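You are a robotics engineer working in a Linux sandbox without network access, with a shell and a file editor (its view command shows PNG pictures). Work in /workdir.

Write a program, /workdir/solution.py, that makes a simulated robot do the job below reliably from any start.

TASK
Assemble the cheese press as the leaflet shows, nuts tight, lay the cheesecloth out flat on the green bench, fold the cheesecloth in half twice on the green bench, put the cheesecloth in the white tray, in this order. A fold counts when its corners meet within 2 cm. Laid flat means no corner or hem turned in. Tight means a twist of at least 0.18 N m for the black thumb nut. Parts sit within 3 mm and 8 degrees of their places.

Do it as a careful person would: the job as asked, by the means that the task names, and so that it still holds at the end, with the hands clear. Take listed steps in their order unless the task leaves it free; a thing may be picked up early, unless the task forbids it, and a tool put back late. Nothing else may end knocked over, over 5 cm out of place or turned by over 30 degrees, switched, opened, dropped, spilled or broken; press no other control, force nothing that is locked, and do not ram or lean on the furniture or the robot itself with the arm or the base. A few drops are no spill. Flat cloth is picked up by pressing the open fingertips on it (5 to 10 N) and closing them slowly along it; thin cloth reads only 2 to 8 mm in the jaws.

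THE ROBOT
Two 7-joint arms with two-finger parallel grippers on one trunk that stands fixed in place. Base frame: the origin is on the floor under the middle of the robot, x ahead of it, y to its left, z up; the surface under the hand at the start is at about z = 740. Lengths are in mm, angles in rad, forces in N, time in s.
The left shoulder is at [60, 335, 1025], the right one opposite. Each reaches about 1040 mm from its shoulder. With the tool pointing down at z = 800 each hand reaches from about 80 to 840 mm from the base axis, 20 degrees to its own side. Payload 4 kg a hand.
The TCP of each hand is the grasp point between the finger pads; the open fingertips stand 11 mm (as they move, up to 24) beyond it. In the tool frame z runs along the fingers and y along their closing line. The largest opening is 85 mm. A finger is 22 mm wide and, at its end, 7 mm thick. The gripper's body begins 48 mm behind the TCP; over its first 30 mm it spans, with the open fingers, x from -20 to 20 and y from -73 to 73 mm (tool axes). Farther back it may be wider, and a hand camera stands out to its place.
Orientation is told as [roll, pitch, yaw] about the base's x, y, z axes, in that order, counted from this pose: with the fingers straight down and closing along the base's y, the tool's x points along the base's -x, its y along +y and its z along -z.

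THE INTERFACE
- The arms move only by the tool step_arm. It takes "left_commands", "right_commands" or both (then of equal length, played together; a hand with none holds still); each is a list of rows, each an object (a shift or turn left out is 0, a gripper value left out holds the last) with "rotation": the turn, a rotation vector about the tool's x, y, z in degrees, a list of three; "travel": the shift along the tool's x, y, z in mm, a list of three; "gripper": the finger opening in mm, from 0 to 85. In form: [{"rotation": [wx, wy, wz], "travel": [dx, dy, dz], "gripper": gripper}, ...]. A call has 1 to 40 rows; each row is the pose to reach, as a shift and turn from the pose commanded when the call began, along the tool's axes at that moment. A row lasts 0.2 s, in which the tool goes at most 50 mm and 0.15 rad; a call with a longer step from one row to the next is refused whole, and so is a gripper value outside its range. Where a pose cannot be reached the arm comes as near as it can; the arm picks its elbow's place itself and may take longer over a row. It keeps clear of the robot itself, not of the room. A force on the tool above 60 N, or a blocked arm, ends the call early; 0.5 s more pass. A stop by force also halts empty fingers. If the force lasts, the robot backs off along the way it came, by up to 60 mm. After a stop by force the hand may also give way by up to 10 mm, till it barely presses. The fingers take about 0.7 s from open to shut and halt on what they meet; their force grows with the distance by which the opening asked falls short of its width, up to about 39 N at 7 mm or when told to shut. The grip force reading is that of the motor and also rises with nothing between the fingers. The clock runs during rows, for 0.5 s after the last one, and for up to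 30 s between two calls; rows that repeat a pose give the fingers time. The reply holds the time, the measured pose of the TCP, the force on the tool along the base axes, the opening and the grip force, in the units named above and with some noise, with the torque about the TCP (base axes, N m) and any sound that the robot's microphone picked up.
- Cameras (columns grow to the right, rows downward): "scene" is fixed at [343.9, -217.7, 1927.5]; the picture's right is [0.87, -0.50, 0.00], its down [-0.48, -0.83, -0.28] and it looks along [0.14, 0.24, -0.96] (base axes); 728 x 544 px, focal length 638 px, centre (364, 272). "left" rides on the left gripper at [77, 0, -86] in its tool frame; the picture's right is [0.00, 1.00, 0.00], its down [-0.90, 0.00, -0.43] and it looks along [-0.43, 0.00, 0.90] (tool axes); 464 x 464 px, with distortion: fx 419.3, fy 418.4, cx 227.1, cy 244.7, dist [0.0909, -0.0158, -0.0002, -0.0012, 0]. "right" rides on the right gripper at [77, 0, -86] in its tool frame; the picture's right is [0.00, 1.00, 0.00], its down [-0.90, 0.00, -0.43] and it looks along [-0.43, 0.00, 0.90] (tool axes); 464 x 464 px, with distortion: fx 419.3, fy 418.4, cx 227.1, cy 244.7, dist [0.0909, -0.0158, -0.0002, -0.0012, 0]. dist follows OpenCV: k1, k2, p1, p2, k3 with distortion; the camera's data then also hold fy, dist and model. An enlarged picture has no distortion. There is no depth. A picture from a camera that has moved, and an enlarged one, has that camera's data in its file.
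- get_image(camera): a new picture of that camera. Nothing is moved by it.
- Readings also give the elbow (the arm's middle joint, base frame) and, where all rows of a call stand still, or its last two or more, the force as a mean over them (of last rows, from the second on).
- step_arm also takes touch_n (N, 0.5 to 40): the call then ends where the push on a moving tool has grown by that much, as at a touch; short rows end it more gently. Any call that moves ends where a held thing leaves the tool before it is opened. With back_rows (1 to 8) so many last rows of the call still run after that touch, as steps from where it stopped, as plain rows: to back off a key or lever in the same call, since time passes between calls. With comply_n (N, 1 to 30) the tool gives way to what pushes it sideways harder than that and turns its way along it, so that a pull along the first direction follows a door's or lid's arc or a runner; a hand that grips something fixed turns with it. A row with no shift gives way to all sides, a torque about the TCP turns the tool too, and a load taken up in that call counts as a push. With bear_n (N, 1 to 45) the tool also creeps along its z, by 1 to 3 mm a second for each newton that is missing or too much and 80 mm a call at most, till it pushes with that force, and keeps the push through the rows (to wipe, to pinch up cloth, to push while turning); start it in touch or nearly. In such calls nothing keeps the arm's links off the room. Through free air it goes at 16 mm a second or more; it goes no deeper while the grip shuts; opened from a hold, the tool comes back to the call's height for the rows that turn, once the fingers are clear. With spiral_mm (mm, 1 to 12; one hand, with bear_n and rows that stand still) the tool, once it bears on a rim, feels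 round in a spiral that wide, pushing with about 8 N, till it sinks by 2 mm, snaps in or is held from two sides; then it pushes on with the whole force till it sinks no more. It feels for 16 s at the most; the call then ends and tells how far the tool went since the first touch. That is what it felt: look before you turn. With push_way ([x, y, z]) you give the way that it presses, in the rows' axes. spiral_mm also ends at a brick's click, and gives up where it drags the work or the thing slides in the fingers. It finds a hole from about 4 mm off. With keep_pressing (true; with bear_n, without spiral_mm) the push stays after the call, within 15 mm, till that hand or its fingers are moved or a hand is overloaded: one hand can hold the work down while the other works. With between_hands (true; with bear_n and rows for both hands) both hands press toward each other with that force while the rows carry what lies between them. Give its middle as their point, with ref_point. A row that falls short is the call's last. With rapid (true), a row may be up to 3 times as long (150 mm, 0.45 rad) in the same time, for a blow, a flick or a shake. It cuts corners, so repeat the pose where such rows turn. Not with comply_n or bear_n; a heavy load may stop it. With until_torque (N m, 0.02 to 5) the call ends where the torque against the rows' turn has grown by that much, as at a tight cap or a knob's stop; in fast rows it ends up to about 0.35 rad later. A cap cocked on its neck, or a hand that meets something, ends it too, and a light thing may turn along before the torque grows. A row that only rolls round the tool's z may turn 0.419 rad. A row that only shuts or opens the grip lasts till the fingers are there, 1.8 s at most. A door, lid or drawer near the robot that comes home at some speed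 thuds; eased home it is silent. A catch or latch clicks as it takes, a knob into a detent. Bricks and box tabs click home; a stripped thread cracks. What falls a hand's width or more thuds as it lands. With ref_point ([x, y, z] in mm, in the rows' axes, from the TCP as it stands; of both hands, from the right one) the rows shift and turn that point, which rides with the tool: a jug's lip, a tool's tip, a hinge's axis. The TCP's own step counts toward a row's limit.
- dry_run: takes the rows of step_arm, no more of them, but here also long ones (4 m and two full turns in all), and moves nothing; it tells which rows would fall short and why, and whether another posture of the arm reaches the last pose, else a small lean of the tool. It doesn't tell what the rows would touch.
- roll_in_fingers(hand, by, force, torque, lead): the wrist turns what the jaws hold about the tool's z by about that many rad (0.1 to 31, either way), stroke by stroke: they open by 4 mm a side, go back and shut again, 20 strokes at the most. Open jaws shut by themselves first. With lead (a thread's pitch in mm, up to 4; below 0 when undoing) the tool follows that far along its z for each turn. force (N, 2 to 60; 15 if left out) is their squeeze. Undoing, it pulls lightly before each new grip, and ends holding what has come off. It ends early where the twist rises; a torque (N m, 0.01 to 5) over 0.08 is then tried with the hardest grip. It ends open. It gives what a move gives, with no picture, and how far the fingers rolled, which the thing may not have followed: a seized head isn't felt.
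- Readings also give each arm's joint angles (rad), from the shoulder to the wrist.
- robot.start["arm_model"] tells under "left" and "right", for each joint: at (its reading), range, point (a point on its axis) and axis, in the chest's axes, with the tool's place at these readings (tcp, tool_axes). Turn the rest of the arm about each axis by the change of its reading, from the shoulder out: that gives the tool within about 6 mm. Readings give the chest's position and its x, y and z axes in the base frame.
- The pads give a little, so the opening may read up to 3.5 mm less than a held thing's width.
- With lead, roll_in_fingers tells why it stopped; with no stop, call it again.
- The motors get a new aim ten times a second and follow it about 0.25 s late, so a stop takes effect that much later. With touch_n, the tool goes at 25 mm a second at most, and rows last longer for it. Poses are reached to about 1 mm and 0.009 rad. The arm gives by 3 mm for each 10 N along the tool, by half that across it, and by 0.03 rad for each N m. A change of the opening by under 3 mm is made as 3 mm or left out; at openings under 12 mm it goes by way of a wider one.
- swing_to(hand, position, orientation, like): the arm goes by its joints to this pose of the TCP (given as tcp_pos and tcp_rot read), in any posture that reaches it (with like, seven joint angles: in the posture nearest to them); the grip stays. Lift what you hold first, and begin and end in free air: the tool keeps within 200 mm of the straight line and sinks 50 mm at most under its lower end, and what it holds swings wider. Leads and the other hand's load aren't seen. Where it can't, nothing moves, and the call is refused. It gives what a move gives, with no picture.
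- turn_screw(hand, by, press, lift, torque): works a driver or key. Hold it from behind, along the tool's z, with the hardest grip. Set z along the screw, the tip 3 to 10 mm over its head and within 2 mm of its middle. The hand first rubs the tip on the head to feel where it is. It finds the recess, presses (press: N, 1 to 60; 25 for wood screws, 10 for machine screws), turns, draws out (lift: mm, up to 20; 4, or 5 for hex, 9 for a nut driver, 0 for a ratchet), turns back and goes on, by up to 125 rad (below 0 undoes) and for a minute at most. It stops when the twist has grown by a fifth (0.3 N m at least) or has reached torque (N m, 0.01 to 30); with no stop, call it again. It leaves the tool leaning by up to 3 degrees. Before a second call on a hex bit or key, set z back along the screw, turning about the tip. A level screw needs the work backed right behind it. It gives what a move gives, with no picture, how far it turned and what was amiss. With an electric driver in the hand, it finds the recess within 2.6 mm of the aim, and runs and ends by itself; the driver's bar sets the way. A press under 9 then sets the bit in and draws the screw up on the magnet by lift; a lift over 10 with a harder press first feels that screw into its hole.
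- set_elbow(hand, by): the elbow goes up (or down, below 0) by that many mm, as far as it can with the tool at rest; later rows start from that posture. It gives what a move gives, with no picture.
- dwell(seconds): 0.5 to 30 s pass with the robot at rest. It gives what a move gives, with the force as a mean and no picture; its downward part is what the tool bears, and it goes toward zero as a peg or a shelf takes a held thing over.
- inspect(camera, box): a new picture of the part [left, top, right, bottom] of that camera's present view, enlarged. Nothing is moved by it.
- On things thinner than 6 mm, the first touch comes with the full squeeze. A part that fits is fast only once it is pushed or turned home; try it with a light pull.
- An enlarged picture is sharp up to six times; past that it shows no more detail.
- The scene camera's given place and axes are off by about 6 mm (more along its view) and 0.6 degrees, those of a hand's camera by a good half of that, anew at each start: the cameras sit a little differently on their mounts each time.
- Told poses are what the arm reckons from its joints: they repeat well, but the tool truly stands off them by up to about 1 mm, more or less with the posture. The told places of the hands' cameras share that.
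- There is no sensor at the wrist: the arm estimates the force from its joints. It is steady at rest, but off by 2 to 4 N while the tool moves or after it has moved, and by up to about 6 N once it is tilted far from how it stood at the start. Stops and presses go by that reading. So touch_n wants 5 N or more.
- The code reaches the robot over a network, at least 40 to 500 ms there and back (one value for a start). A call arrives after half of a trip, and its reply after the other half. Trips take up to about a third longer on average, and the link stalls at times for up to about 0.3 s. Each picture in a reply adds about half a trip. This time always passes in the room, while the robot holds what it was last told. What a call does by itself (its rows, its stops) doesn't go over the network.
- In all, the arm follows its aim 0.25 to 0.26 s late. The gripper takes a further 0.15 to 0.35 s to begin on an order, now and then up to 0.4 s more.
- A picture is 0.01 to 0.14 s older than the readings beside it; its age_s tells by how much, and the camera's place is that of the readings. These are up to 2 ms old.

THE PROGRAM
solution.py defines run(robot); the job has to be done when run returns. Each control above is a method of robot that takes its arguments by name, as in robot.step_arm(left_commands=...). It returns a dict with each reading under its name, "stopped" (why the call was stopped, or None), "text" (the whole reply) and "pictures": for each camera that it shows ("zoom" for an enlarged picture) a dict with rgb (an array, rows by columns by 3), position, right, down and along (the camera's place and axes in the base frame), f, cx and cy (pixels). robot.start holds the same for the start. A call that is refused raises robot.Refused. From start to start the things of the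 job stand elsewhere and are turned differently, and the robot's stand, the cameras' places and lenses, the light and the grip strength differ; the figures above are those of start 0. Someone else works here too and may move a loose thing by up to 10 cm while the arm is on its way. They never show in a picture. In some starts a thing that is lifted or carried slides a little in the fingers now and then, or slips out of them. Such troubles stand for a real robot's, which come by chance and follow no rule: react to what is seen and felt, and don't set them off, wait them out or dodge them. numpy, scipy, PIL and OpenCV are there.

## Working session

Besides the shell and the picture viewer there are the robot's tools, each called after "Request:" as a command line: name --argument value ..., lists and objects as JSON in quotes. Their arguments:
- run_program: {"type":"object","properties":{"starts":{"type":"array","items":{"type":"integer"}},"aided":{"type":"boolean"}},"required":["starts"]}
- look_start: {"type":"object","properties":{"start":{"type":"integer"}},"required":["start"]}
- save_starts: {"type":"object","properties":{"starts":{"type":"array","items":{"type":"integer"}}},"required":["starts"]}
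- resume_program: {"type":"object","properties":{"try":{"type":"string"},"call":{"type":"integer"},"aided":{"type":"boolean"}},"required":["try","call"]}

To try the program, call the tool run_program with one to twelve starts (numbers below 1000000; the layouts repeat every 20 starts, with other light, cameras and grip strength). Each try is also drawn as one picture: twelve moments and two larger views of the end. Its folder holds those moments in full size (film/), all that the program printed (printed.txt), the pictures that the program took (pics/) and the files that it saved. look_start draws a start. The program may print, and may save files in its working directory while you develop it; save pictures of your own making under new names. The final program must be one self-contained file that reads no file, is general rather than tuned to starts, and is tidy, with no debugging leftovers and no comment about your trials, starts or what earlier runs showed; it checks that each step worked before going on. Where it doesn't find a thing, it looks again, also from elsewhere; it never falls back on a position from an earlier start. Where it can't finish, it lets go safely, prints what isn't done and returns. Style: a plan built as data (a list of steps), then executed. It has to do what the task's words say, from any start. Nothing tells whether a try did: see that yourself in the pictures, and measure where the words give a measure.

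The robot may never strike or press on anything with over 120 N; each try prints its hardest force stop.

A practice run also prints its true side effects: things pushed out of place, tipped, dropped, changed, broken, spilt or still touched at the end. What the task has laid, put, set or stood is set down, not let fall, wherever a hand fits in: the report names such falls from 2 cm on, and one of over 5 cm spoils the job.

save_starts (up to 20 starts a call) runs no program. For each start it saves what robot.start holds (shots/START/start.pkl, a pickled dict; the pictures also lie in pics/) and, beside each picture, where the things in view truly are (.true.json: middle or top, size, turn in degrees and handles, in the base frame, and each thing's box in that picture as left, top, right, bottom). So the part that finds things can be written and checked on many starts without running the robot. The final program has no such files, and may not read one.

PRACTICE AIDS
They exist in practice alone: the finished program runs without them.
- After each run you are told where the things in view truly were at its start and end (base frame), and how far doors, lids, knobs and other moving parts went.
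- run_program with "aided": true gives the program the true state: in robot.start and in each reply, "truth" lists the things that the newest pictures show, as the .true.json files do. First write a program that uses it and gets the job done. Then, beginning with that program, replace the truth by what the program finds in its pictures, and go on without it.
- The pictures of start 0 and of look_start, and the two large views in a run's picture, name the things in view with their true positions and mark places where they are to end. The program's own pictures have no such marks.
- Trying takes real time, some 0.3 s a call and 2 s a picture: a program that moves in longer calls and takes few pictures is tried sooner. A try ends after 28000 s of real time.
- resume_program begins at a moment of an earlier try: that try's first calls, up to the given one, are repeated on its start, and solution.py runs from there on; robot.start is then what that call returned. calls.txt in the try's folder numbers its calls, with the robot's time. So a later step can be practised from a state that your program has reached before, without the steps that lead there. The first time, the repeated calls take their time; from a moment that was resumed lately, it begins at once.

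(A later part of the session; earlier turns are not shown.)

View /workdir/v/a.png

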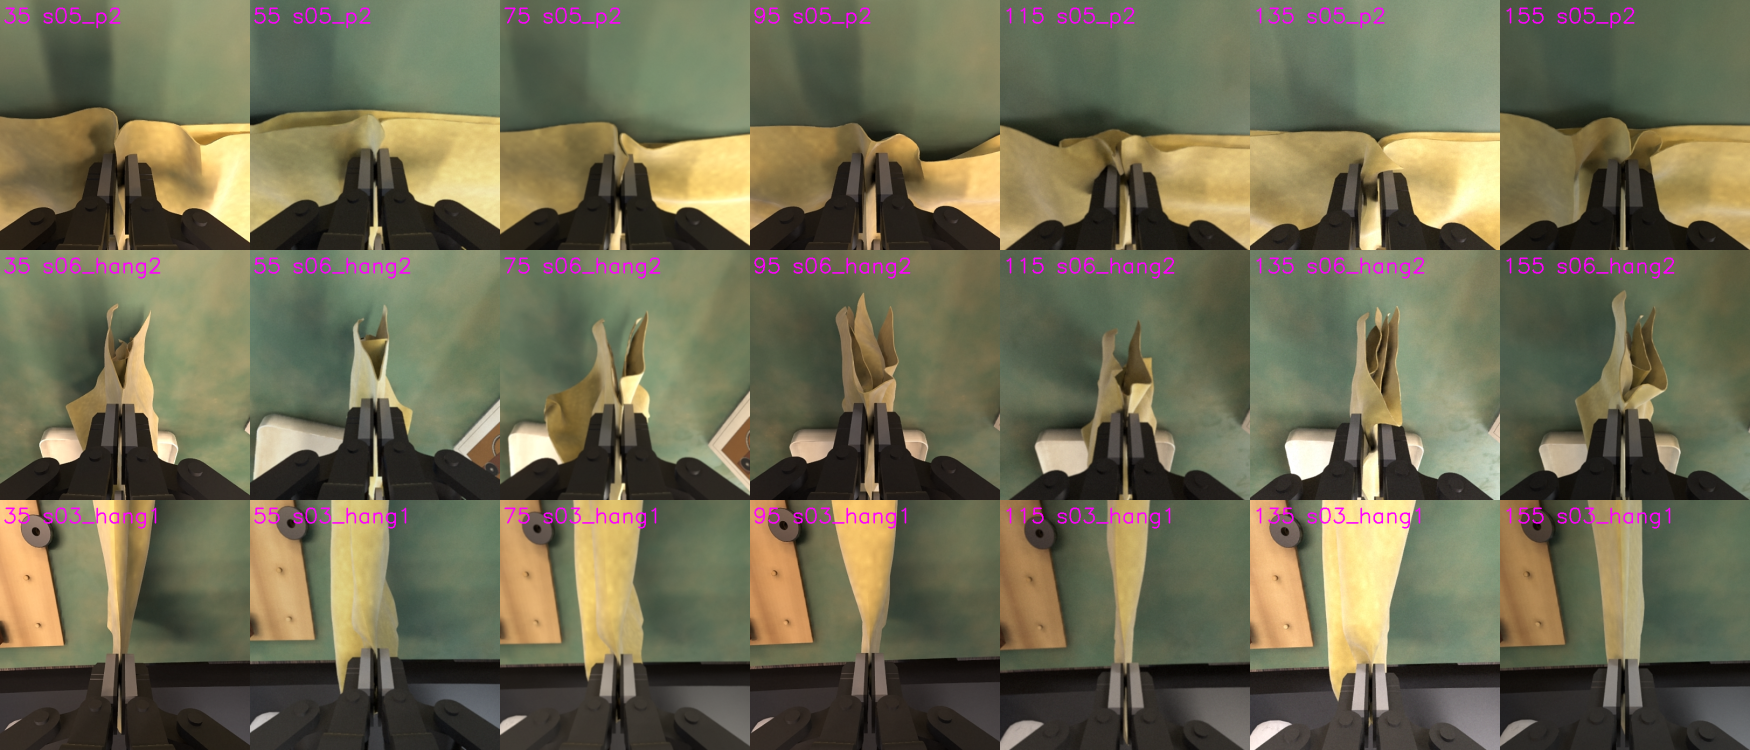

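```bash
cd /workdir; ls; ls dev; wc -l dev/*.py; cat dev/build.sh; cat dev/cs.sh; cat dev/sum.sh
```

```text
__pycache__
dev
pics
runs
shots
solution.py
start0
v
10_core.py
20_vision.py
25_models.py
30_parts.py
35_job.py
40_press.py
80_exec.py
aid.py
base0.py
build.sh
cl.py
cl2.py
cs.sh
dims.py
main_c1.py
main_c10.py
main_c11.py
main_c2.py
main_c3.py
main_c4.py
main_c5.py
main_c6.py
main_c7.py
main_c8.py
main_c9.py
main_data.py
main_p1.py
main_p2.py
main_p3.py
main_p4.py
main_p5.py
main_p6.py
show.py
sum.sh
tools.py
trace.py
   289 dev/10_core.py
    91 dev/20_vision.py
   269 dev/25_models.py
    26 dev/30_parts.py
    69 dev/35_job.py
   403 dev/40_press.py
    45 dev/80_exec.py
    51 dev/aid.py
    39 dev/base0.py
    49 dev/cl.py
    31 dev/cl2.py
    36 dev/dims.py
    32 dev/main_c1.py
    41 dev/main_c10.py
    24 dev/main_c11.py
    51 dev/main_c2.py
    50 dev/main_c3.py
    70 dev/main_c4.py
    19 dev/main_c5.py
    85 dev/main_c6.py
    83 dev/main_c7.py
    40 dev/main_c8.py
    57 dev/main_c9.py
    37 dev/main_data.py
    42 dev/main_p1.py
    16 dev/main_p2.py
    30 dev/main_p3.py
    35 dev/main_p4.py
    46 dev/main_p5.py
    11 dev/main_p6.py
     5 dev/show.py
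    35 dev/tools.py
    47 dev/trace.py
  2254 total
#!/bin/bash
# usage: build.sh [dev mains...]  -> solution.py
cd /workdir
cat dev/[1-9][0-9]_*.py "$@" > solution.py && python3 -m py_compile solution.py
#!/bin/bash
for d in $(ls -d /workdir/runs/$1* | sort -V); do echo "## $(basename $d) $(grep -v '   cloth' $d/log.txt | cut -c1-${2:-130} | tr '\n' ';' | sed 's/  */ /g')"; done
#!/bin/bash
for d in /workdir/runs/$1*; do echo "## $(basename $d)"; grep -E "=====|TROUBLE|GAVE|roll_in|^[a-z 0-9]*: |!!|heard|short|set_down\(" $d/log.txt | grep -v TROUBLE | cut -c1-${2:-110} | tr '\n' ';' | sed 's/===== /| /g; s/roll_in_fingers: fingers rolled/roll/g; s/stopped: the twist at the wrist rose to the torque asked for/TIGHT/g; s/  */ /g' ; echo; done
```

```bash
cd /workdir; cat dev/10_core.py
```

```text
"""Assemble the cheese press, then spread, fold and put away the cheesecloth.

Lengths are in mm and angles in rad, in the robot's base frame unless a name says otherwise.
"""
import math
from dataclasses import dataclass, field

import cv2
import numpy as np
from scipy import ndimage
from scipy.optimize import least_squares
from scipy.spatial.transform import Rotation

PI = math.pi
HANDS = ("left", "right")
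SIDE = {"left": 1.0, "right": -1.0}
UP = np.array([0.0, 0.0, 1.0])
FINGERS_DOWN = np.diag([-1.0, 1.0, -1.0])
BENCH = 740.0
TRAVEL_Z = 975.0


class Trouble(Exception):
    """A step did not work out; it may be tried again."""


# ---------------------------------------------------------------- geometry

def vec(*values):
    return np.array(values, float)


def norm(v):
    return float(np.linalg.norm(v))


def unit(v):
    return np.asarray(v, float) / max(norm(v), 1e-9)


def at_height(point, z):
    return vec(point[0], point[1], z)


def heading(v):
    return math.atan2(v[1], v[0])


def along(angle):
    return vec(math.cos(angle), math.sin(angle), 0.0)


def wrap(angle, period=2 * PI):
    return (angle + period / 2) % period - period / 2


def turned(rotvec):
    return Rotation.from_rotvec(rotvec).as_matrix()


def about_z(angle):
    return turned(UP * angle)


def rotvec_of(matrix):
    return Rotation.from_matrix(matrix).as_rotvec()


def swing(a, b):
    """The smallest rotation, as a vector, that takes direction a to direction b."""
    axis = np.cross(a, b)
    return unit(axis) * math.atan2(norm(axis), float(np.dot(a, b)))


@dataclass
class Frame:
    """A rigid placement: origin p, and the axes as the columns of R."""
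    p: np.ndarray
    R: np.ndarray = field(default_factory=lambda: np.eye(3))

    def __matmul__(self, other):
        return Frame(self.p + self.R @ other.p, self.R @ other.R)

    def inverse(self):
        return Frame(-self.R.T @ self.p, self.R.T)

    def place(self, points):
        return np.asarray(points, float) @ self.R.T + self.p

    def local(self, points):
        return (np.asarray(points, float) - self.p) @ self.R

    def nudged(self, step):
        return Frame(self.p + step[:3], turned(step[3:6]) @ self.R)

    @property
    def yaw(self):
        return heading(self.R[:, 0])

    @property
    def tilt(self):
        return math.acos(min(1.0, abs(self.R[2, 2])))


@dataclass
class Pose:
    """A tool pose. Its yaw is not wrapped: 0 and 2 pi are the two ends of the wrist's travel."""
    p: np.ndarray
    yaw: float = PI
    lean: np.ndarray = field(default_factory=lambda: np.zeros(3))

    @staticmethod
    def of(frame, near_yaw):
        lean = swing(-UP, frame.R[:, 2])
        yaw = heading((turned(-lean) @ frame.R @ FINGERS_DOWN)[:, 0])
        return Pose(frame.p.copy(), near_yaw + wrap(yaw - near_yaw), lean)

    @property
    def frame(self):
        return Frame(self.p, turned(self.lean) @ about_z(self.yaw) @ FINGERS_DOWN)

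    def shifted(self, shift):
        return Pose(self.p + shift, self.yaw, self.lean)

    def at(self, z):
        return Pose(at_height(self.p, z), self.yaw, self.lean)

    def toward(self, other, share):
        return Pose(self.p + (other.p - self.p) * share, self.yaw + (other.yaw - self.yaw) * share,
                    self.lean + (other.lean - self.lean) * share)


def shoulder(hand):
    return vec(60.0, 335.0 * SIDE[hand], 1025.0)


def easy_yaw(hand, point):
    """The yaw at which the wrist is in the middle of its travel over this point."""
    return PI + heading(point - shoulder(hand))


def nearest_yaw(yaw, wanted, period=2 * PI):
    return wanted + wrap(yaw - wanted, period)


def stretch(hand, pose):
    """How far the wrist is from the shoulder in this pose."""
    return norm(pose.p - 310 * pose.frame.R[:, 2] - shoulder(hand))


def within_reach(hand, pose):
    """The pose, leaning toward the shoulder or away from it as far as the arm needs."""
    inward = np.cross(UP, unit(at_height(shoulder(hand) - pose.p, 0)))
    way = inward if stretch(hand, pose) > 500 else -inward
    for angle in np.arange(0, 1.2, 0.02):
        leaning = Pose(pose.p, pose.yaw, pose.lean + way * angle)
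        if 248 < stretch(hand, leaning) < 724:
            break
    return leaning


# ---------------------------------------------------------------- the arms

class Arms:
    """Moves the two arms in base-frame poses and keeps their latest readings."""

    def __init__(self, robot):
        self.robot = robot
        self.reading = robot.start
        self.aim = {}
        for hand in HANDS:
            self.resync(hand)

    def call(self, name, **arguments):
        try:
            reply = getattr(self.robot, name)(**arguments)
        except self.robot.Refused as refusal:
            raise Trouble(f"{name} was refused: {refusal}") from refusal
        if "left_tcp_pos" in reply:
            self.reading = reply
        return reply

    def tool(self, hand):
        turn = Rotation.from_euler("xyz", self.reading[hand + "_tcp_rot"]).as_matrix()
        return Frame(vec(*self.reading[hand + "_tcp_pos"]), turn @ FINGERS_DOWN)

    def joints(self, hand):
        return vec(*self.reading[hand + "_joint angles"])

    def gap(self, hand):
        return float(self.reading[hand + "_finger_gap"])

    def force(self, hand):
        return vec(*self.reading.get(hand + "_mean force", self.reading[hand + "_ft_force"]))

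    def resync(self, hand):
        """Takes the measured pose as the aim. The last joint tells how far the wrist is wound."""
        tool = self.tool(hand)
        self.aim[hand] = Pose.of(tool, easy_yaw(hand, tool.p) - SIDE[hand] * self.joints(hand)[6])

    def rows(self, hand, poses, grips=None):
        start = self.aim[hand].frame.inverse()
        rows = []
        for i, pose in enumerate(poses):
            step = start @ pose.frame
            rows.append({"travel": step.p.tolist(), "rotation": np.degrees(rotvec_of(step.R)).tolist()})
            if grips is not None and grips[i] is not None:
                rows[-1]["gripper"] = float(grips[i])
        return rows

    def play(self, paths, grips=None, **options):
        """Runs one pose a row for each hand in paths. Returns why it was stopped, or None."""
        for first in range(0, len(next(iter(paths.values()))), 40):
            part = slice(first, first + 40)
            commands = {hand + "_commands": self.rows(hand, path[part], grips and grips[part])
                        for hand, path in paths.items()}
            reply = self.call("step_arm", **commands, **options)
            stopped = reply["stopped"] or ("out of reach" if "out of reach" in reply["text"] else None)
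            for hand, path in paths.items():
                self.aim[hand] = path[part][-1]
                if stopped or "bear_n" in options:
                    self.resync(hand)
            if stopped:
                return stopped
        return None

    def trace(self, routes, speed):
        """Cuts routes (equally many way poses for each hand) into rows."""
        paths = {hand: [] for hand in routes}
        here = {hand: self.aim[hand] for hand in routes}
        for goals in zip(*routes.values()):
            count = 1
            for hand, goal in zip(routes, goals):
                turn = abs(goal.yaw - here[hand].yaw) + norm(goal.lean - here[hand].lean)
                count = max(count, math.ceil(norm(goal.p - here[hand].p) / (0.2 * speed)), math.ceil(turn / 0.14))
            for hand, goal in zip(routes, goals):
                paths[hand] += [here[hand].toward(goal, (i + 1) / count) for i in range(count)]
                here[hand] = goal
        return paths

    def move_both(self, routes, speed=230.0, grip=None, rest=0, **options):
        paths = self.trace(routes, speed)
        paths = {hand: path + path[-1:] * rest for hand, path in paths.items()}
        count = len(next(iter(paths.values())))
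        return self.play(paths, None if grip is None else [grip] * count, **options)

    def move(self, hand, *route, **options):
        return self.move_both({hand: route}, **options)

    def grip(self, hand, opening):
        return self.play({hand: [self.aim[hand]] * 2}, [opening] * 2)

    def settle(self, hand, pose):
        """Goes to the pose and takes out what the readings show of the remaining error."""
        self.move(hand, pose, speed=100)
        for _ in range(3):
            tool, aim = Pose.of(self.tool(hand), pose.yaw), self.aim[hand]
            if norm((tool.p - pose.p)[:2]) < 0.3 and abs(tool.yaw - pose.yaw) < 0.003:
                return
            self.move(hand, Pose(aim.p + pose.p - tool.p, aim.yaw + pose.yaw - tool.yaw, aim.lean))

    def lower(self, hand, z, touch=7.0, speed=25.0):
        """Feels its way straight down to z. Returns how far above z it ended."""
        self.move(hand, self.aim[hand].at(z), speed=speed, touch_n=touch)
        return self.tool(hand).p[2] - z

    def press_down(self, paths, force, grips=None, **options):
        """Runs the paths while the hands push down with this force."""
        frame = self.aim[next(iter(paths))].frame
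        return self.play(paths, grips, bear_n=force, push_way=(frame.R.T @ -UP).tolist(), **options)

    def crossing(self, hand, pose, height):
        """A route to the pose that goes up to this height, across and down."""
        here = self.aim[hand]
        top = [here.at(max(here.p[2], height)), pose.at(max(pose.p[2], height))]
        return [within_reach(hand, way) for way in top] + [pose]

    def travel(self, hand, pose, height=TRAVEL_Z, **options):
        stopped = self.move(hand, *self.crossing(hand, pose, height), **options)
        if stopped and norm(self.tool(hand).p - pose.p) > 8:
            raise Trouble(f"the {hand} hand did not get through: {stopped}")

    def park(self, **options):
        """Takes both arms out of the scene camera's way."""
        spots = {hand: Pose(vec(270, 560 * SIDE[hand], 1100), PI + 0.7 * SIDE[hand]) for hand in HANDS}
        routes = {hand: self.crossing(hand, spot, TRAVEL_Z) for hand, spot in spots.items()
                  if norm(self.aim[hand].p - spot.p) > 5}
        if routes:
            self.move_both(routes, **options)
```

```bash
cd /workdir; cat dev/aid.py dev/cl.py dev/cl2.py dev/main_c11.py
```

```text
import pickle
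from PIL import Image
np.set_printoptions(precision=1,suppress=True,linewidth=200)
def proj(c,P):
    d=np.asarray(P,float)-c['position']; z=d@c['along']
    return np.stack([c['cx']+c['f']*(d@c['right'])/z,c['cy']+c['f']*(d@c['down'])/z],-1)
def things(T):
    if isinstance(T,dict): T=T.get('scene',T)
    if isinstance(T,dict): T=T['things']
    return T
def thing(r,n):
    return [t for t in things(r['truth']) if t['name']==n]
_k=[0]
def snap(g,name,c,half=220,z=760):
    sc=g.robot.start['pictures']['scene'] if 'scene' in g.robot.start['pictures'] else SC[0]
    P=np.array([[c[0]+a*half,c[1]+b*half,z] for a in(-1,1) for b in(-1,1)]); u=proj(sc,P)
    box=np.clip([*u.min(0),*u.max(0)],0,[728,544,728,544])
    r=g.call('inspect',camera='scene',box=[int(x) for x in box])
    _k[0]+=1; Image.fromarray(r['pictures']['zoom']['rgb']).save(f's{_k[0]:02d}_{name}.png')
    return r
SC=[None]
def hsnap(g,name,h):
    r=g.call('get_image',camera=h)
    _k[0]+=1; Image.fromarray(r['pictures'][h]['rgb']).save(f's{_k[0]:02d}_{name}.png')
    return r
def state(g,tag,hands=HANDS):
    print(tag,'t',g.reading['time_s'],*[f"{h[0]}: {g.tool(h).p} F{g.force(h)} gap {g.gap(h)} grip {g.reading[h+'_grasp_force']}" for h in hands], g.reading['stopped'] or '')
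import os,re
def startno():
    m=re.search(r'start(\d+)',os.getcwd()); return int(m.group(1)) if m else -1
def cloth(r):
    c=thing(r,'cheesecloth')
    if not c: print('no cloth'); return None
    c=c[0]; print('   cloth',np.array(c['own_corners']).astype(int).tolist(),'top',c['top_z'],'open',c['lies_open']); return np.array(c['own_corners'])
import builtins
_log=open('log.txt','a')
def print(*a,**k):
    builtins.print(*a,file=_log,**k); _log.flush()
_call=Arms.call
def _logged(self,name,**k):
    try: r=_call(self,name,**k)
    except Trouble as e:
        print('  !!',e); raise
    self.ncall=getattr(self,'ncall',0)+1
    if 'left_tcp_pos' in r:
        extra=[l for l in r['text'].split('\n') if not re.match(r'(left_|right_|chest|time_s|(left|right) joints allow)',l)]
        extra=[l.split('; the commanded')[0] for l in extra if 'as much as was asked' not in l and 'amount asked' not in l and not l.startswith('picture')]
        if extra: print(f'  #{self.ncall} {name}:',' | '.join(extra)[:400])
        if any('short' in l for l in extra): print('     q',np.array(r['left_joint angles']).round(2).tolist(),np.array(r['right_joint angles']).round(2).tolist())
    return r
Arms.call=_logged
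def tip(gap): return float(np.interp(gap,[0,20,40,60,85],[24.3,23.8,22.2,18.8,11]))
def low(P,gap):
    th=norm(P.lean); return tip(gap)*math.cos(th)+11*math.sin(th)
def pinch(g,spots,opening,need=1.2,thick=0,force=7,floor=BENCH):
  for attempt in range(2):
    P0=next(iter(spots.values()))[0]; z=floor+low(P0,opening)+thick
    way={'push_way':(P0.frame.R.T@-UP).tolist()} if norm(P0.lean)>.05 else {}
    g.move_both({h:[p.at(805),p.at(z+8),p.at(z+4),p.at(z+1)] for h,(p,d) in spots.items()},grip=opening)
    g.play({h:[p.at(z+1)]*4 for h,(p,d) in spots.items()},bear_n=force,**way)
    gaps=list(np.linspace(opening,14,5)[1:])+[0,0,0,0]
    g.play({h:[g.aim[h].shifted(d*(opening-w)/2) for w in gaps] for h,(p,d) in spots.items()},gaps,bear_n=force,**way); print('shut',[g.gap(h) for h in spots])
    spots={h:(p.shifted(d*5),d) for h,(p,d) in spots.items() if g.gap(h)<need}
    if not spots: return
    for h in spots: g.move(h,g.aim[h].at(790),grip=opening); hsnap(g,'missed',h)
def park(g,hands=HANDS):
    g.move_both({h:[g.aim[h].at(900),Pose(vec(330,450*SIDE[h],1000),g.aim[h].yaw)] for h in hands})
def letgo(g,D,wide=55,extra=0,**k):
    gaps=list(np.linspace(14,wide,5))+[wide]
    g.play({h:[g.aim[h].shifted(d*(w/2+extra*(w-14)/(wide-14))) for w in gaps] for h,d in D.items()},gaps,**k)
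def outline(r):
    V=View(r['pictures']['zoom']); F=V.tints(1.2); u=F[...,0]
    bench=np.median(F[(u<np.percentile(u,40))],0); G=F-bench
    m=cleaned((G[...,1]<-.15)&(-G[...,1]>.62*G[...,0]),5)
    return V.on_level(contours_of(m)[0],743)
def extremes(O,d,e): return np.array([O[np.argmax(O@(a*d+b*e))] for a,b in((1,-1),(1,1),(-1,1),(-1,-1))])

def spot(h,corner,d,s,want=PI,hem=4,lean=np.zeros(3),out=-2,opening=38):
    yaw=nearest_yaw(heading(d),want,PI); return Pose(corner+d*hem+s*(out+opening/2),yaw,lean),s
def route(*L): return {h:[l[h] for l in L] for h in HANDS}
W=238
def line(x,z,w=W,lean=0): return {h:Pose(vec(x,35+SIDE[h]*w/2,z),PI,vec(0,-lean,0)) for h in HANDS}
def spread(g,K,end=280):
    nl,nr=K[2],K[3]
    e=unit(at_height(nl-nr,0)); f=vec(e[1],-e[0],0)
    S={'left':spot('left',nl,turned(UP*.2)@f,turned(UP*.2)@-e),'right':spot('right',nr,f,e)}
    g.move_both({h:[S[h][0].at(1000)] for h in HANDS})
    pinch(g,S,38)
    g.move_both({h:[g.aim[h].at(800)] for h in HANDS},speed=100)
    g.move_both(route(line(330,900,W-10),line(480,1085),line(640,1085,W,.2)),speed=200,rest=1)
    g.move_both(route(line(640,1060,W,.2),line(end+100,810),line(end+50,777),line(end,775)),speed=150,rest=1)
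def reachable(h,P,limit=715):
    for a in np.arange(0,1.2,.03):
        Q=Pose(P.p,P.yaw,P.lean+a*np.cross(UP,unit(at_height(shoulder(h)-P.p,0))))
        if norm(Q.p-310*Q.frame.R[:,2]-shoulder(h))<limit: return Q
    return Q
def way(g): 
    P=g.aim['left']; return {'push_way':(P.frame.R.T@-UP).tolist()} if norm(P.lean)>.05 else {}
def drag(g,D,n=5,f=3):
    g.play({h:[g.aim[h]]*2+[g.aim[h].shifted(D[h]*(i+1)/n) for i in range(n)] for h in HANDS},bear_n=f,**way(g))
X,Y=vec(1,0,0),vec(0,1,0)
def toppinch(g,P,op,thick,force=7,step=6):
    z={h:BENCH+thick+low(P[h],op) for h in P}
    g.move_both({h:[P[h].at(z[h]+40),P[h].at(z[h]+8),P[h].at(z[h]+4),P[h].at(z[h]+1)] for h in P},grip=op)
    bear(g,{h:[g.aim[h]]*4 for h in P},force)
    gaps=list(np.linspace(op,14,math.ceil((op-14)/step)+1)[1:])+[0,0,0,0]
    bear(g,{h:[g.aim[h]]*len(gaps) for h in P},force,gaps)
    print('  shut',[g.gap(h) for h in P],'z',[round(g.tool(h).p[2]-low(P[h],0),1) for h in P])
def bear(g,paths,f,gaps=None): return g.play(paths,gaps,bear_n=f)
def pair(c,u,half,yaws,lean):
    return {h:Pose(c+u*half*SIDE[h],yaws[h],lean*np.cross(UP,u*SIDE[h])) for h in HANDS}
def lay(g,end,d,turn=0,floor=BENCH,roll=0,rel=8,dr=50,wide=30,fw=0,name='',L=145):
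    """d points from the crease to the free ends"""
    A=dict(g.aim); M=(A['left'].p+A['right'].p)/2
    def at(P,h,turn=turn,r=0):
        out={}
        for k in HANDS:
            F=Frame(A[k].p+A[k].frame.R[:,2]*24,A[k].frame.R); Rr=turned(r*np.cross(UP,-d))@about_z(turn)
            tipp=at_height(P+about_z(turn)@at_height(F.p-(A['left'].p+A['left'].frame.R[:,2]*24+A['right'].p+A['right'].frame.R[:,2]*24)/2,0),floor+h)
            Q=Pose.of(Frame(tipp-Rr@F.R[:,2]*24,Rr@F.R),A[k].yaw+turn); Q=reachable(k,Q); Q.p=tipp-Q.frame.R[:,2]*24; out[k]=Q
        return out
    g.move_both(route(at(M,25,0),at(M,190,0),at(end+d*(L+dr),190)),speed=130,rest=2); print('  hang',[g.gap(h) for h in HANDS]); hsnap(g,'hang'+name,'left')
    g.move_both(route(at(end+d*(L+dr),L+15),at(end+d*(20+dr*.6),45,r=roll*.7),at(end+d*12,rel+4,r=roll),at(end,rel,r=roll)),speed=120,rest=1)
    gaps=list(np.linspace(14,wide,3))+[wide]*2
    g.play({h:[g.aim[h].shifted(-d*(w/2)+UP*w/2*math.sin(roll)) for w in gaps]+[g.aim[h].shifted(-d*(wide/2+fw)+UP*wide/2*math.sin(roll))] for h in HANDS},gaps+[wide])
    g.move_both({h:[reachable(h,g.aim[h].shifted(UP*30-d*10))] for h in HANDS},speed=100)
def flatten(g,end=320):
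    K=cloth(g.robot.start); spread(g,K,end); g.move_both(route(line(end-5,767)),speed=80); letgo(g,{h:Y*SIDE[h] for h in HANDS},46); drag(g,{h:-X*25 for h in HANDS})
def spreadof(K): return max(norm((a-b)[:2]) for a in K for b in K)
def park(g,hands=HANDS):
    g.move_both({h:[reachable(h,g.aim[h].at(880)),Pose(vec(330,450*SIDE[h],1000),g.aim[h].yaw)] for h in hands})
def run(robot):
    g=Arms(robot); n=startno(); v=(n//20-1)%7
    op,roll,rel,fw=[(40,0,8,0),(50,0,8,0),(60,0,8,0),(50,.5,8,0),(50,0,8,20),(50,0,25,0),(40,.7,8,10)][v]
    print('variant',op,roll,rel,fw)
    mid=vec(460,45,760); tray=thing(robot.start,'white tray')[0]
    flatten(g); park(g); r=snap(g,'flat',mid,220); K=cloth(r); O=outline(r); off=(K-extremes(O,X,Y)).mean(0)
    fr,fl,nl,nr=K; e=unit(at_height(fl-fr+nl-nr,0)); f=vec(e[1],-e[0],0); a=heading(f); c=K.mean(0)
    near,far=(nl+nr)/2,(fl+fr)/2; u=unit(at_height(near-far,0))
    P=pair(c,u,122,{h:heading(-u)+PI for h in HANDS},0)
    g.move_both({h:[P[h].at(900)] for h in HANDS}); toppinch(g,P,op,2); hsnap(g,'p1','left')
    e=np.cross(UP,-u); lay(g,at_height(c,0)-e*77,e,roll=roll,rel=rel,fw=fw,name='1')
    park(g); r=snap(g,'fold1',mid,190); K=cloth(r); print('miss1',(K[0]-K[1])[:2],(K[3]-K[2])[:2])
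    O=outline(r)+off; f=unit(at_height(K[0]+K[1]-K[2]-K[3],0)); e=np.cross(UP,f); c=K.mean(0)
    s=(O[np.abs((O-c)@f)<15]-c)@e; c=c+e*(s.max()+s.min())/2; print('  width',s.max()-s.min())
    P=pair(c,e,48,{h:heading(f)+PI+SIDE[h]*PI/2 for h in HANDS},.2)
    g.move_both({h:[P[h].at(930).shifted(e*60*SIDE[h]),P[h].at(860)] for h in HANDS}); toppinch(g,P,op,4); hsnap(g,'p2','left')
    end=at_height(c,0)-f*77; lay(g,end,f,roll=roll,rel=rel,fw=fw,name='2')
    park(g); r=snap(g,'fold2',c,150); K=cloth(r); print('spread2',spreadof(K),'miss',(K[0]-K[3])[:2],(K[1]-K[2])[:2])
    O=outline(r)+off; s=(O-end)@f; c=end+f*(s.min()+20)
    P=pair(c,e,48,{h:heading(f)+PI+SIDE[h]*PI/2 for h in HANDS},.2)
    g.move_both({h:[P[h].at(930).shifted(e*60*SIDE[h]),P[h].at(860)] for h in HANDS}); toppinch(g,P,op,6); hsnap(g,'p3','left')
    T=vec(*tray['centre']); a=along(nearest_yaw(math.radians(tray['yaw']),heading(f),PI/2))
    lay(g,at_height(T-a*68,0),a,wrap(heading(a)-heading(f)),744,roll=min(roll,.4),rel=rel,dr=20,wide=24,name='3')
    park(g); K=cloth(snap(g,'tray',T,150)); print('spread3',spreadof(K),'miss',(K[0]-K[3])[:2],(K[1]-K[2])[:2])
```

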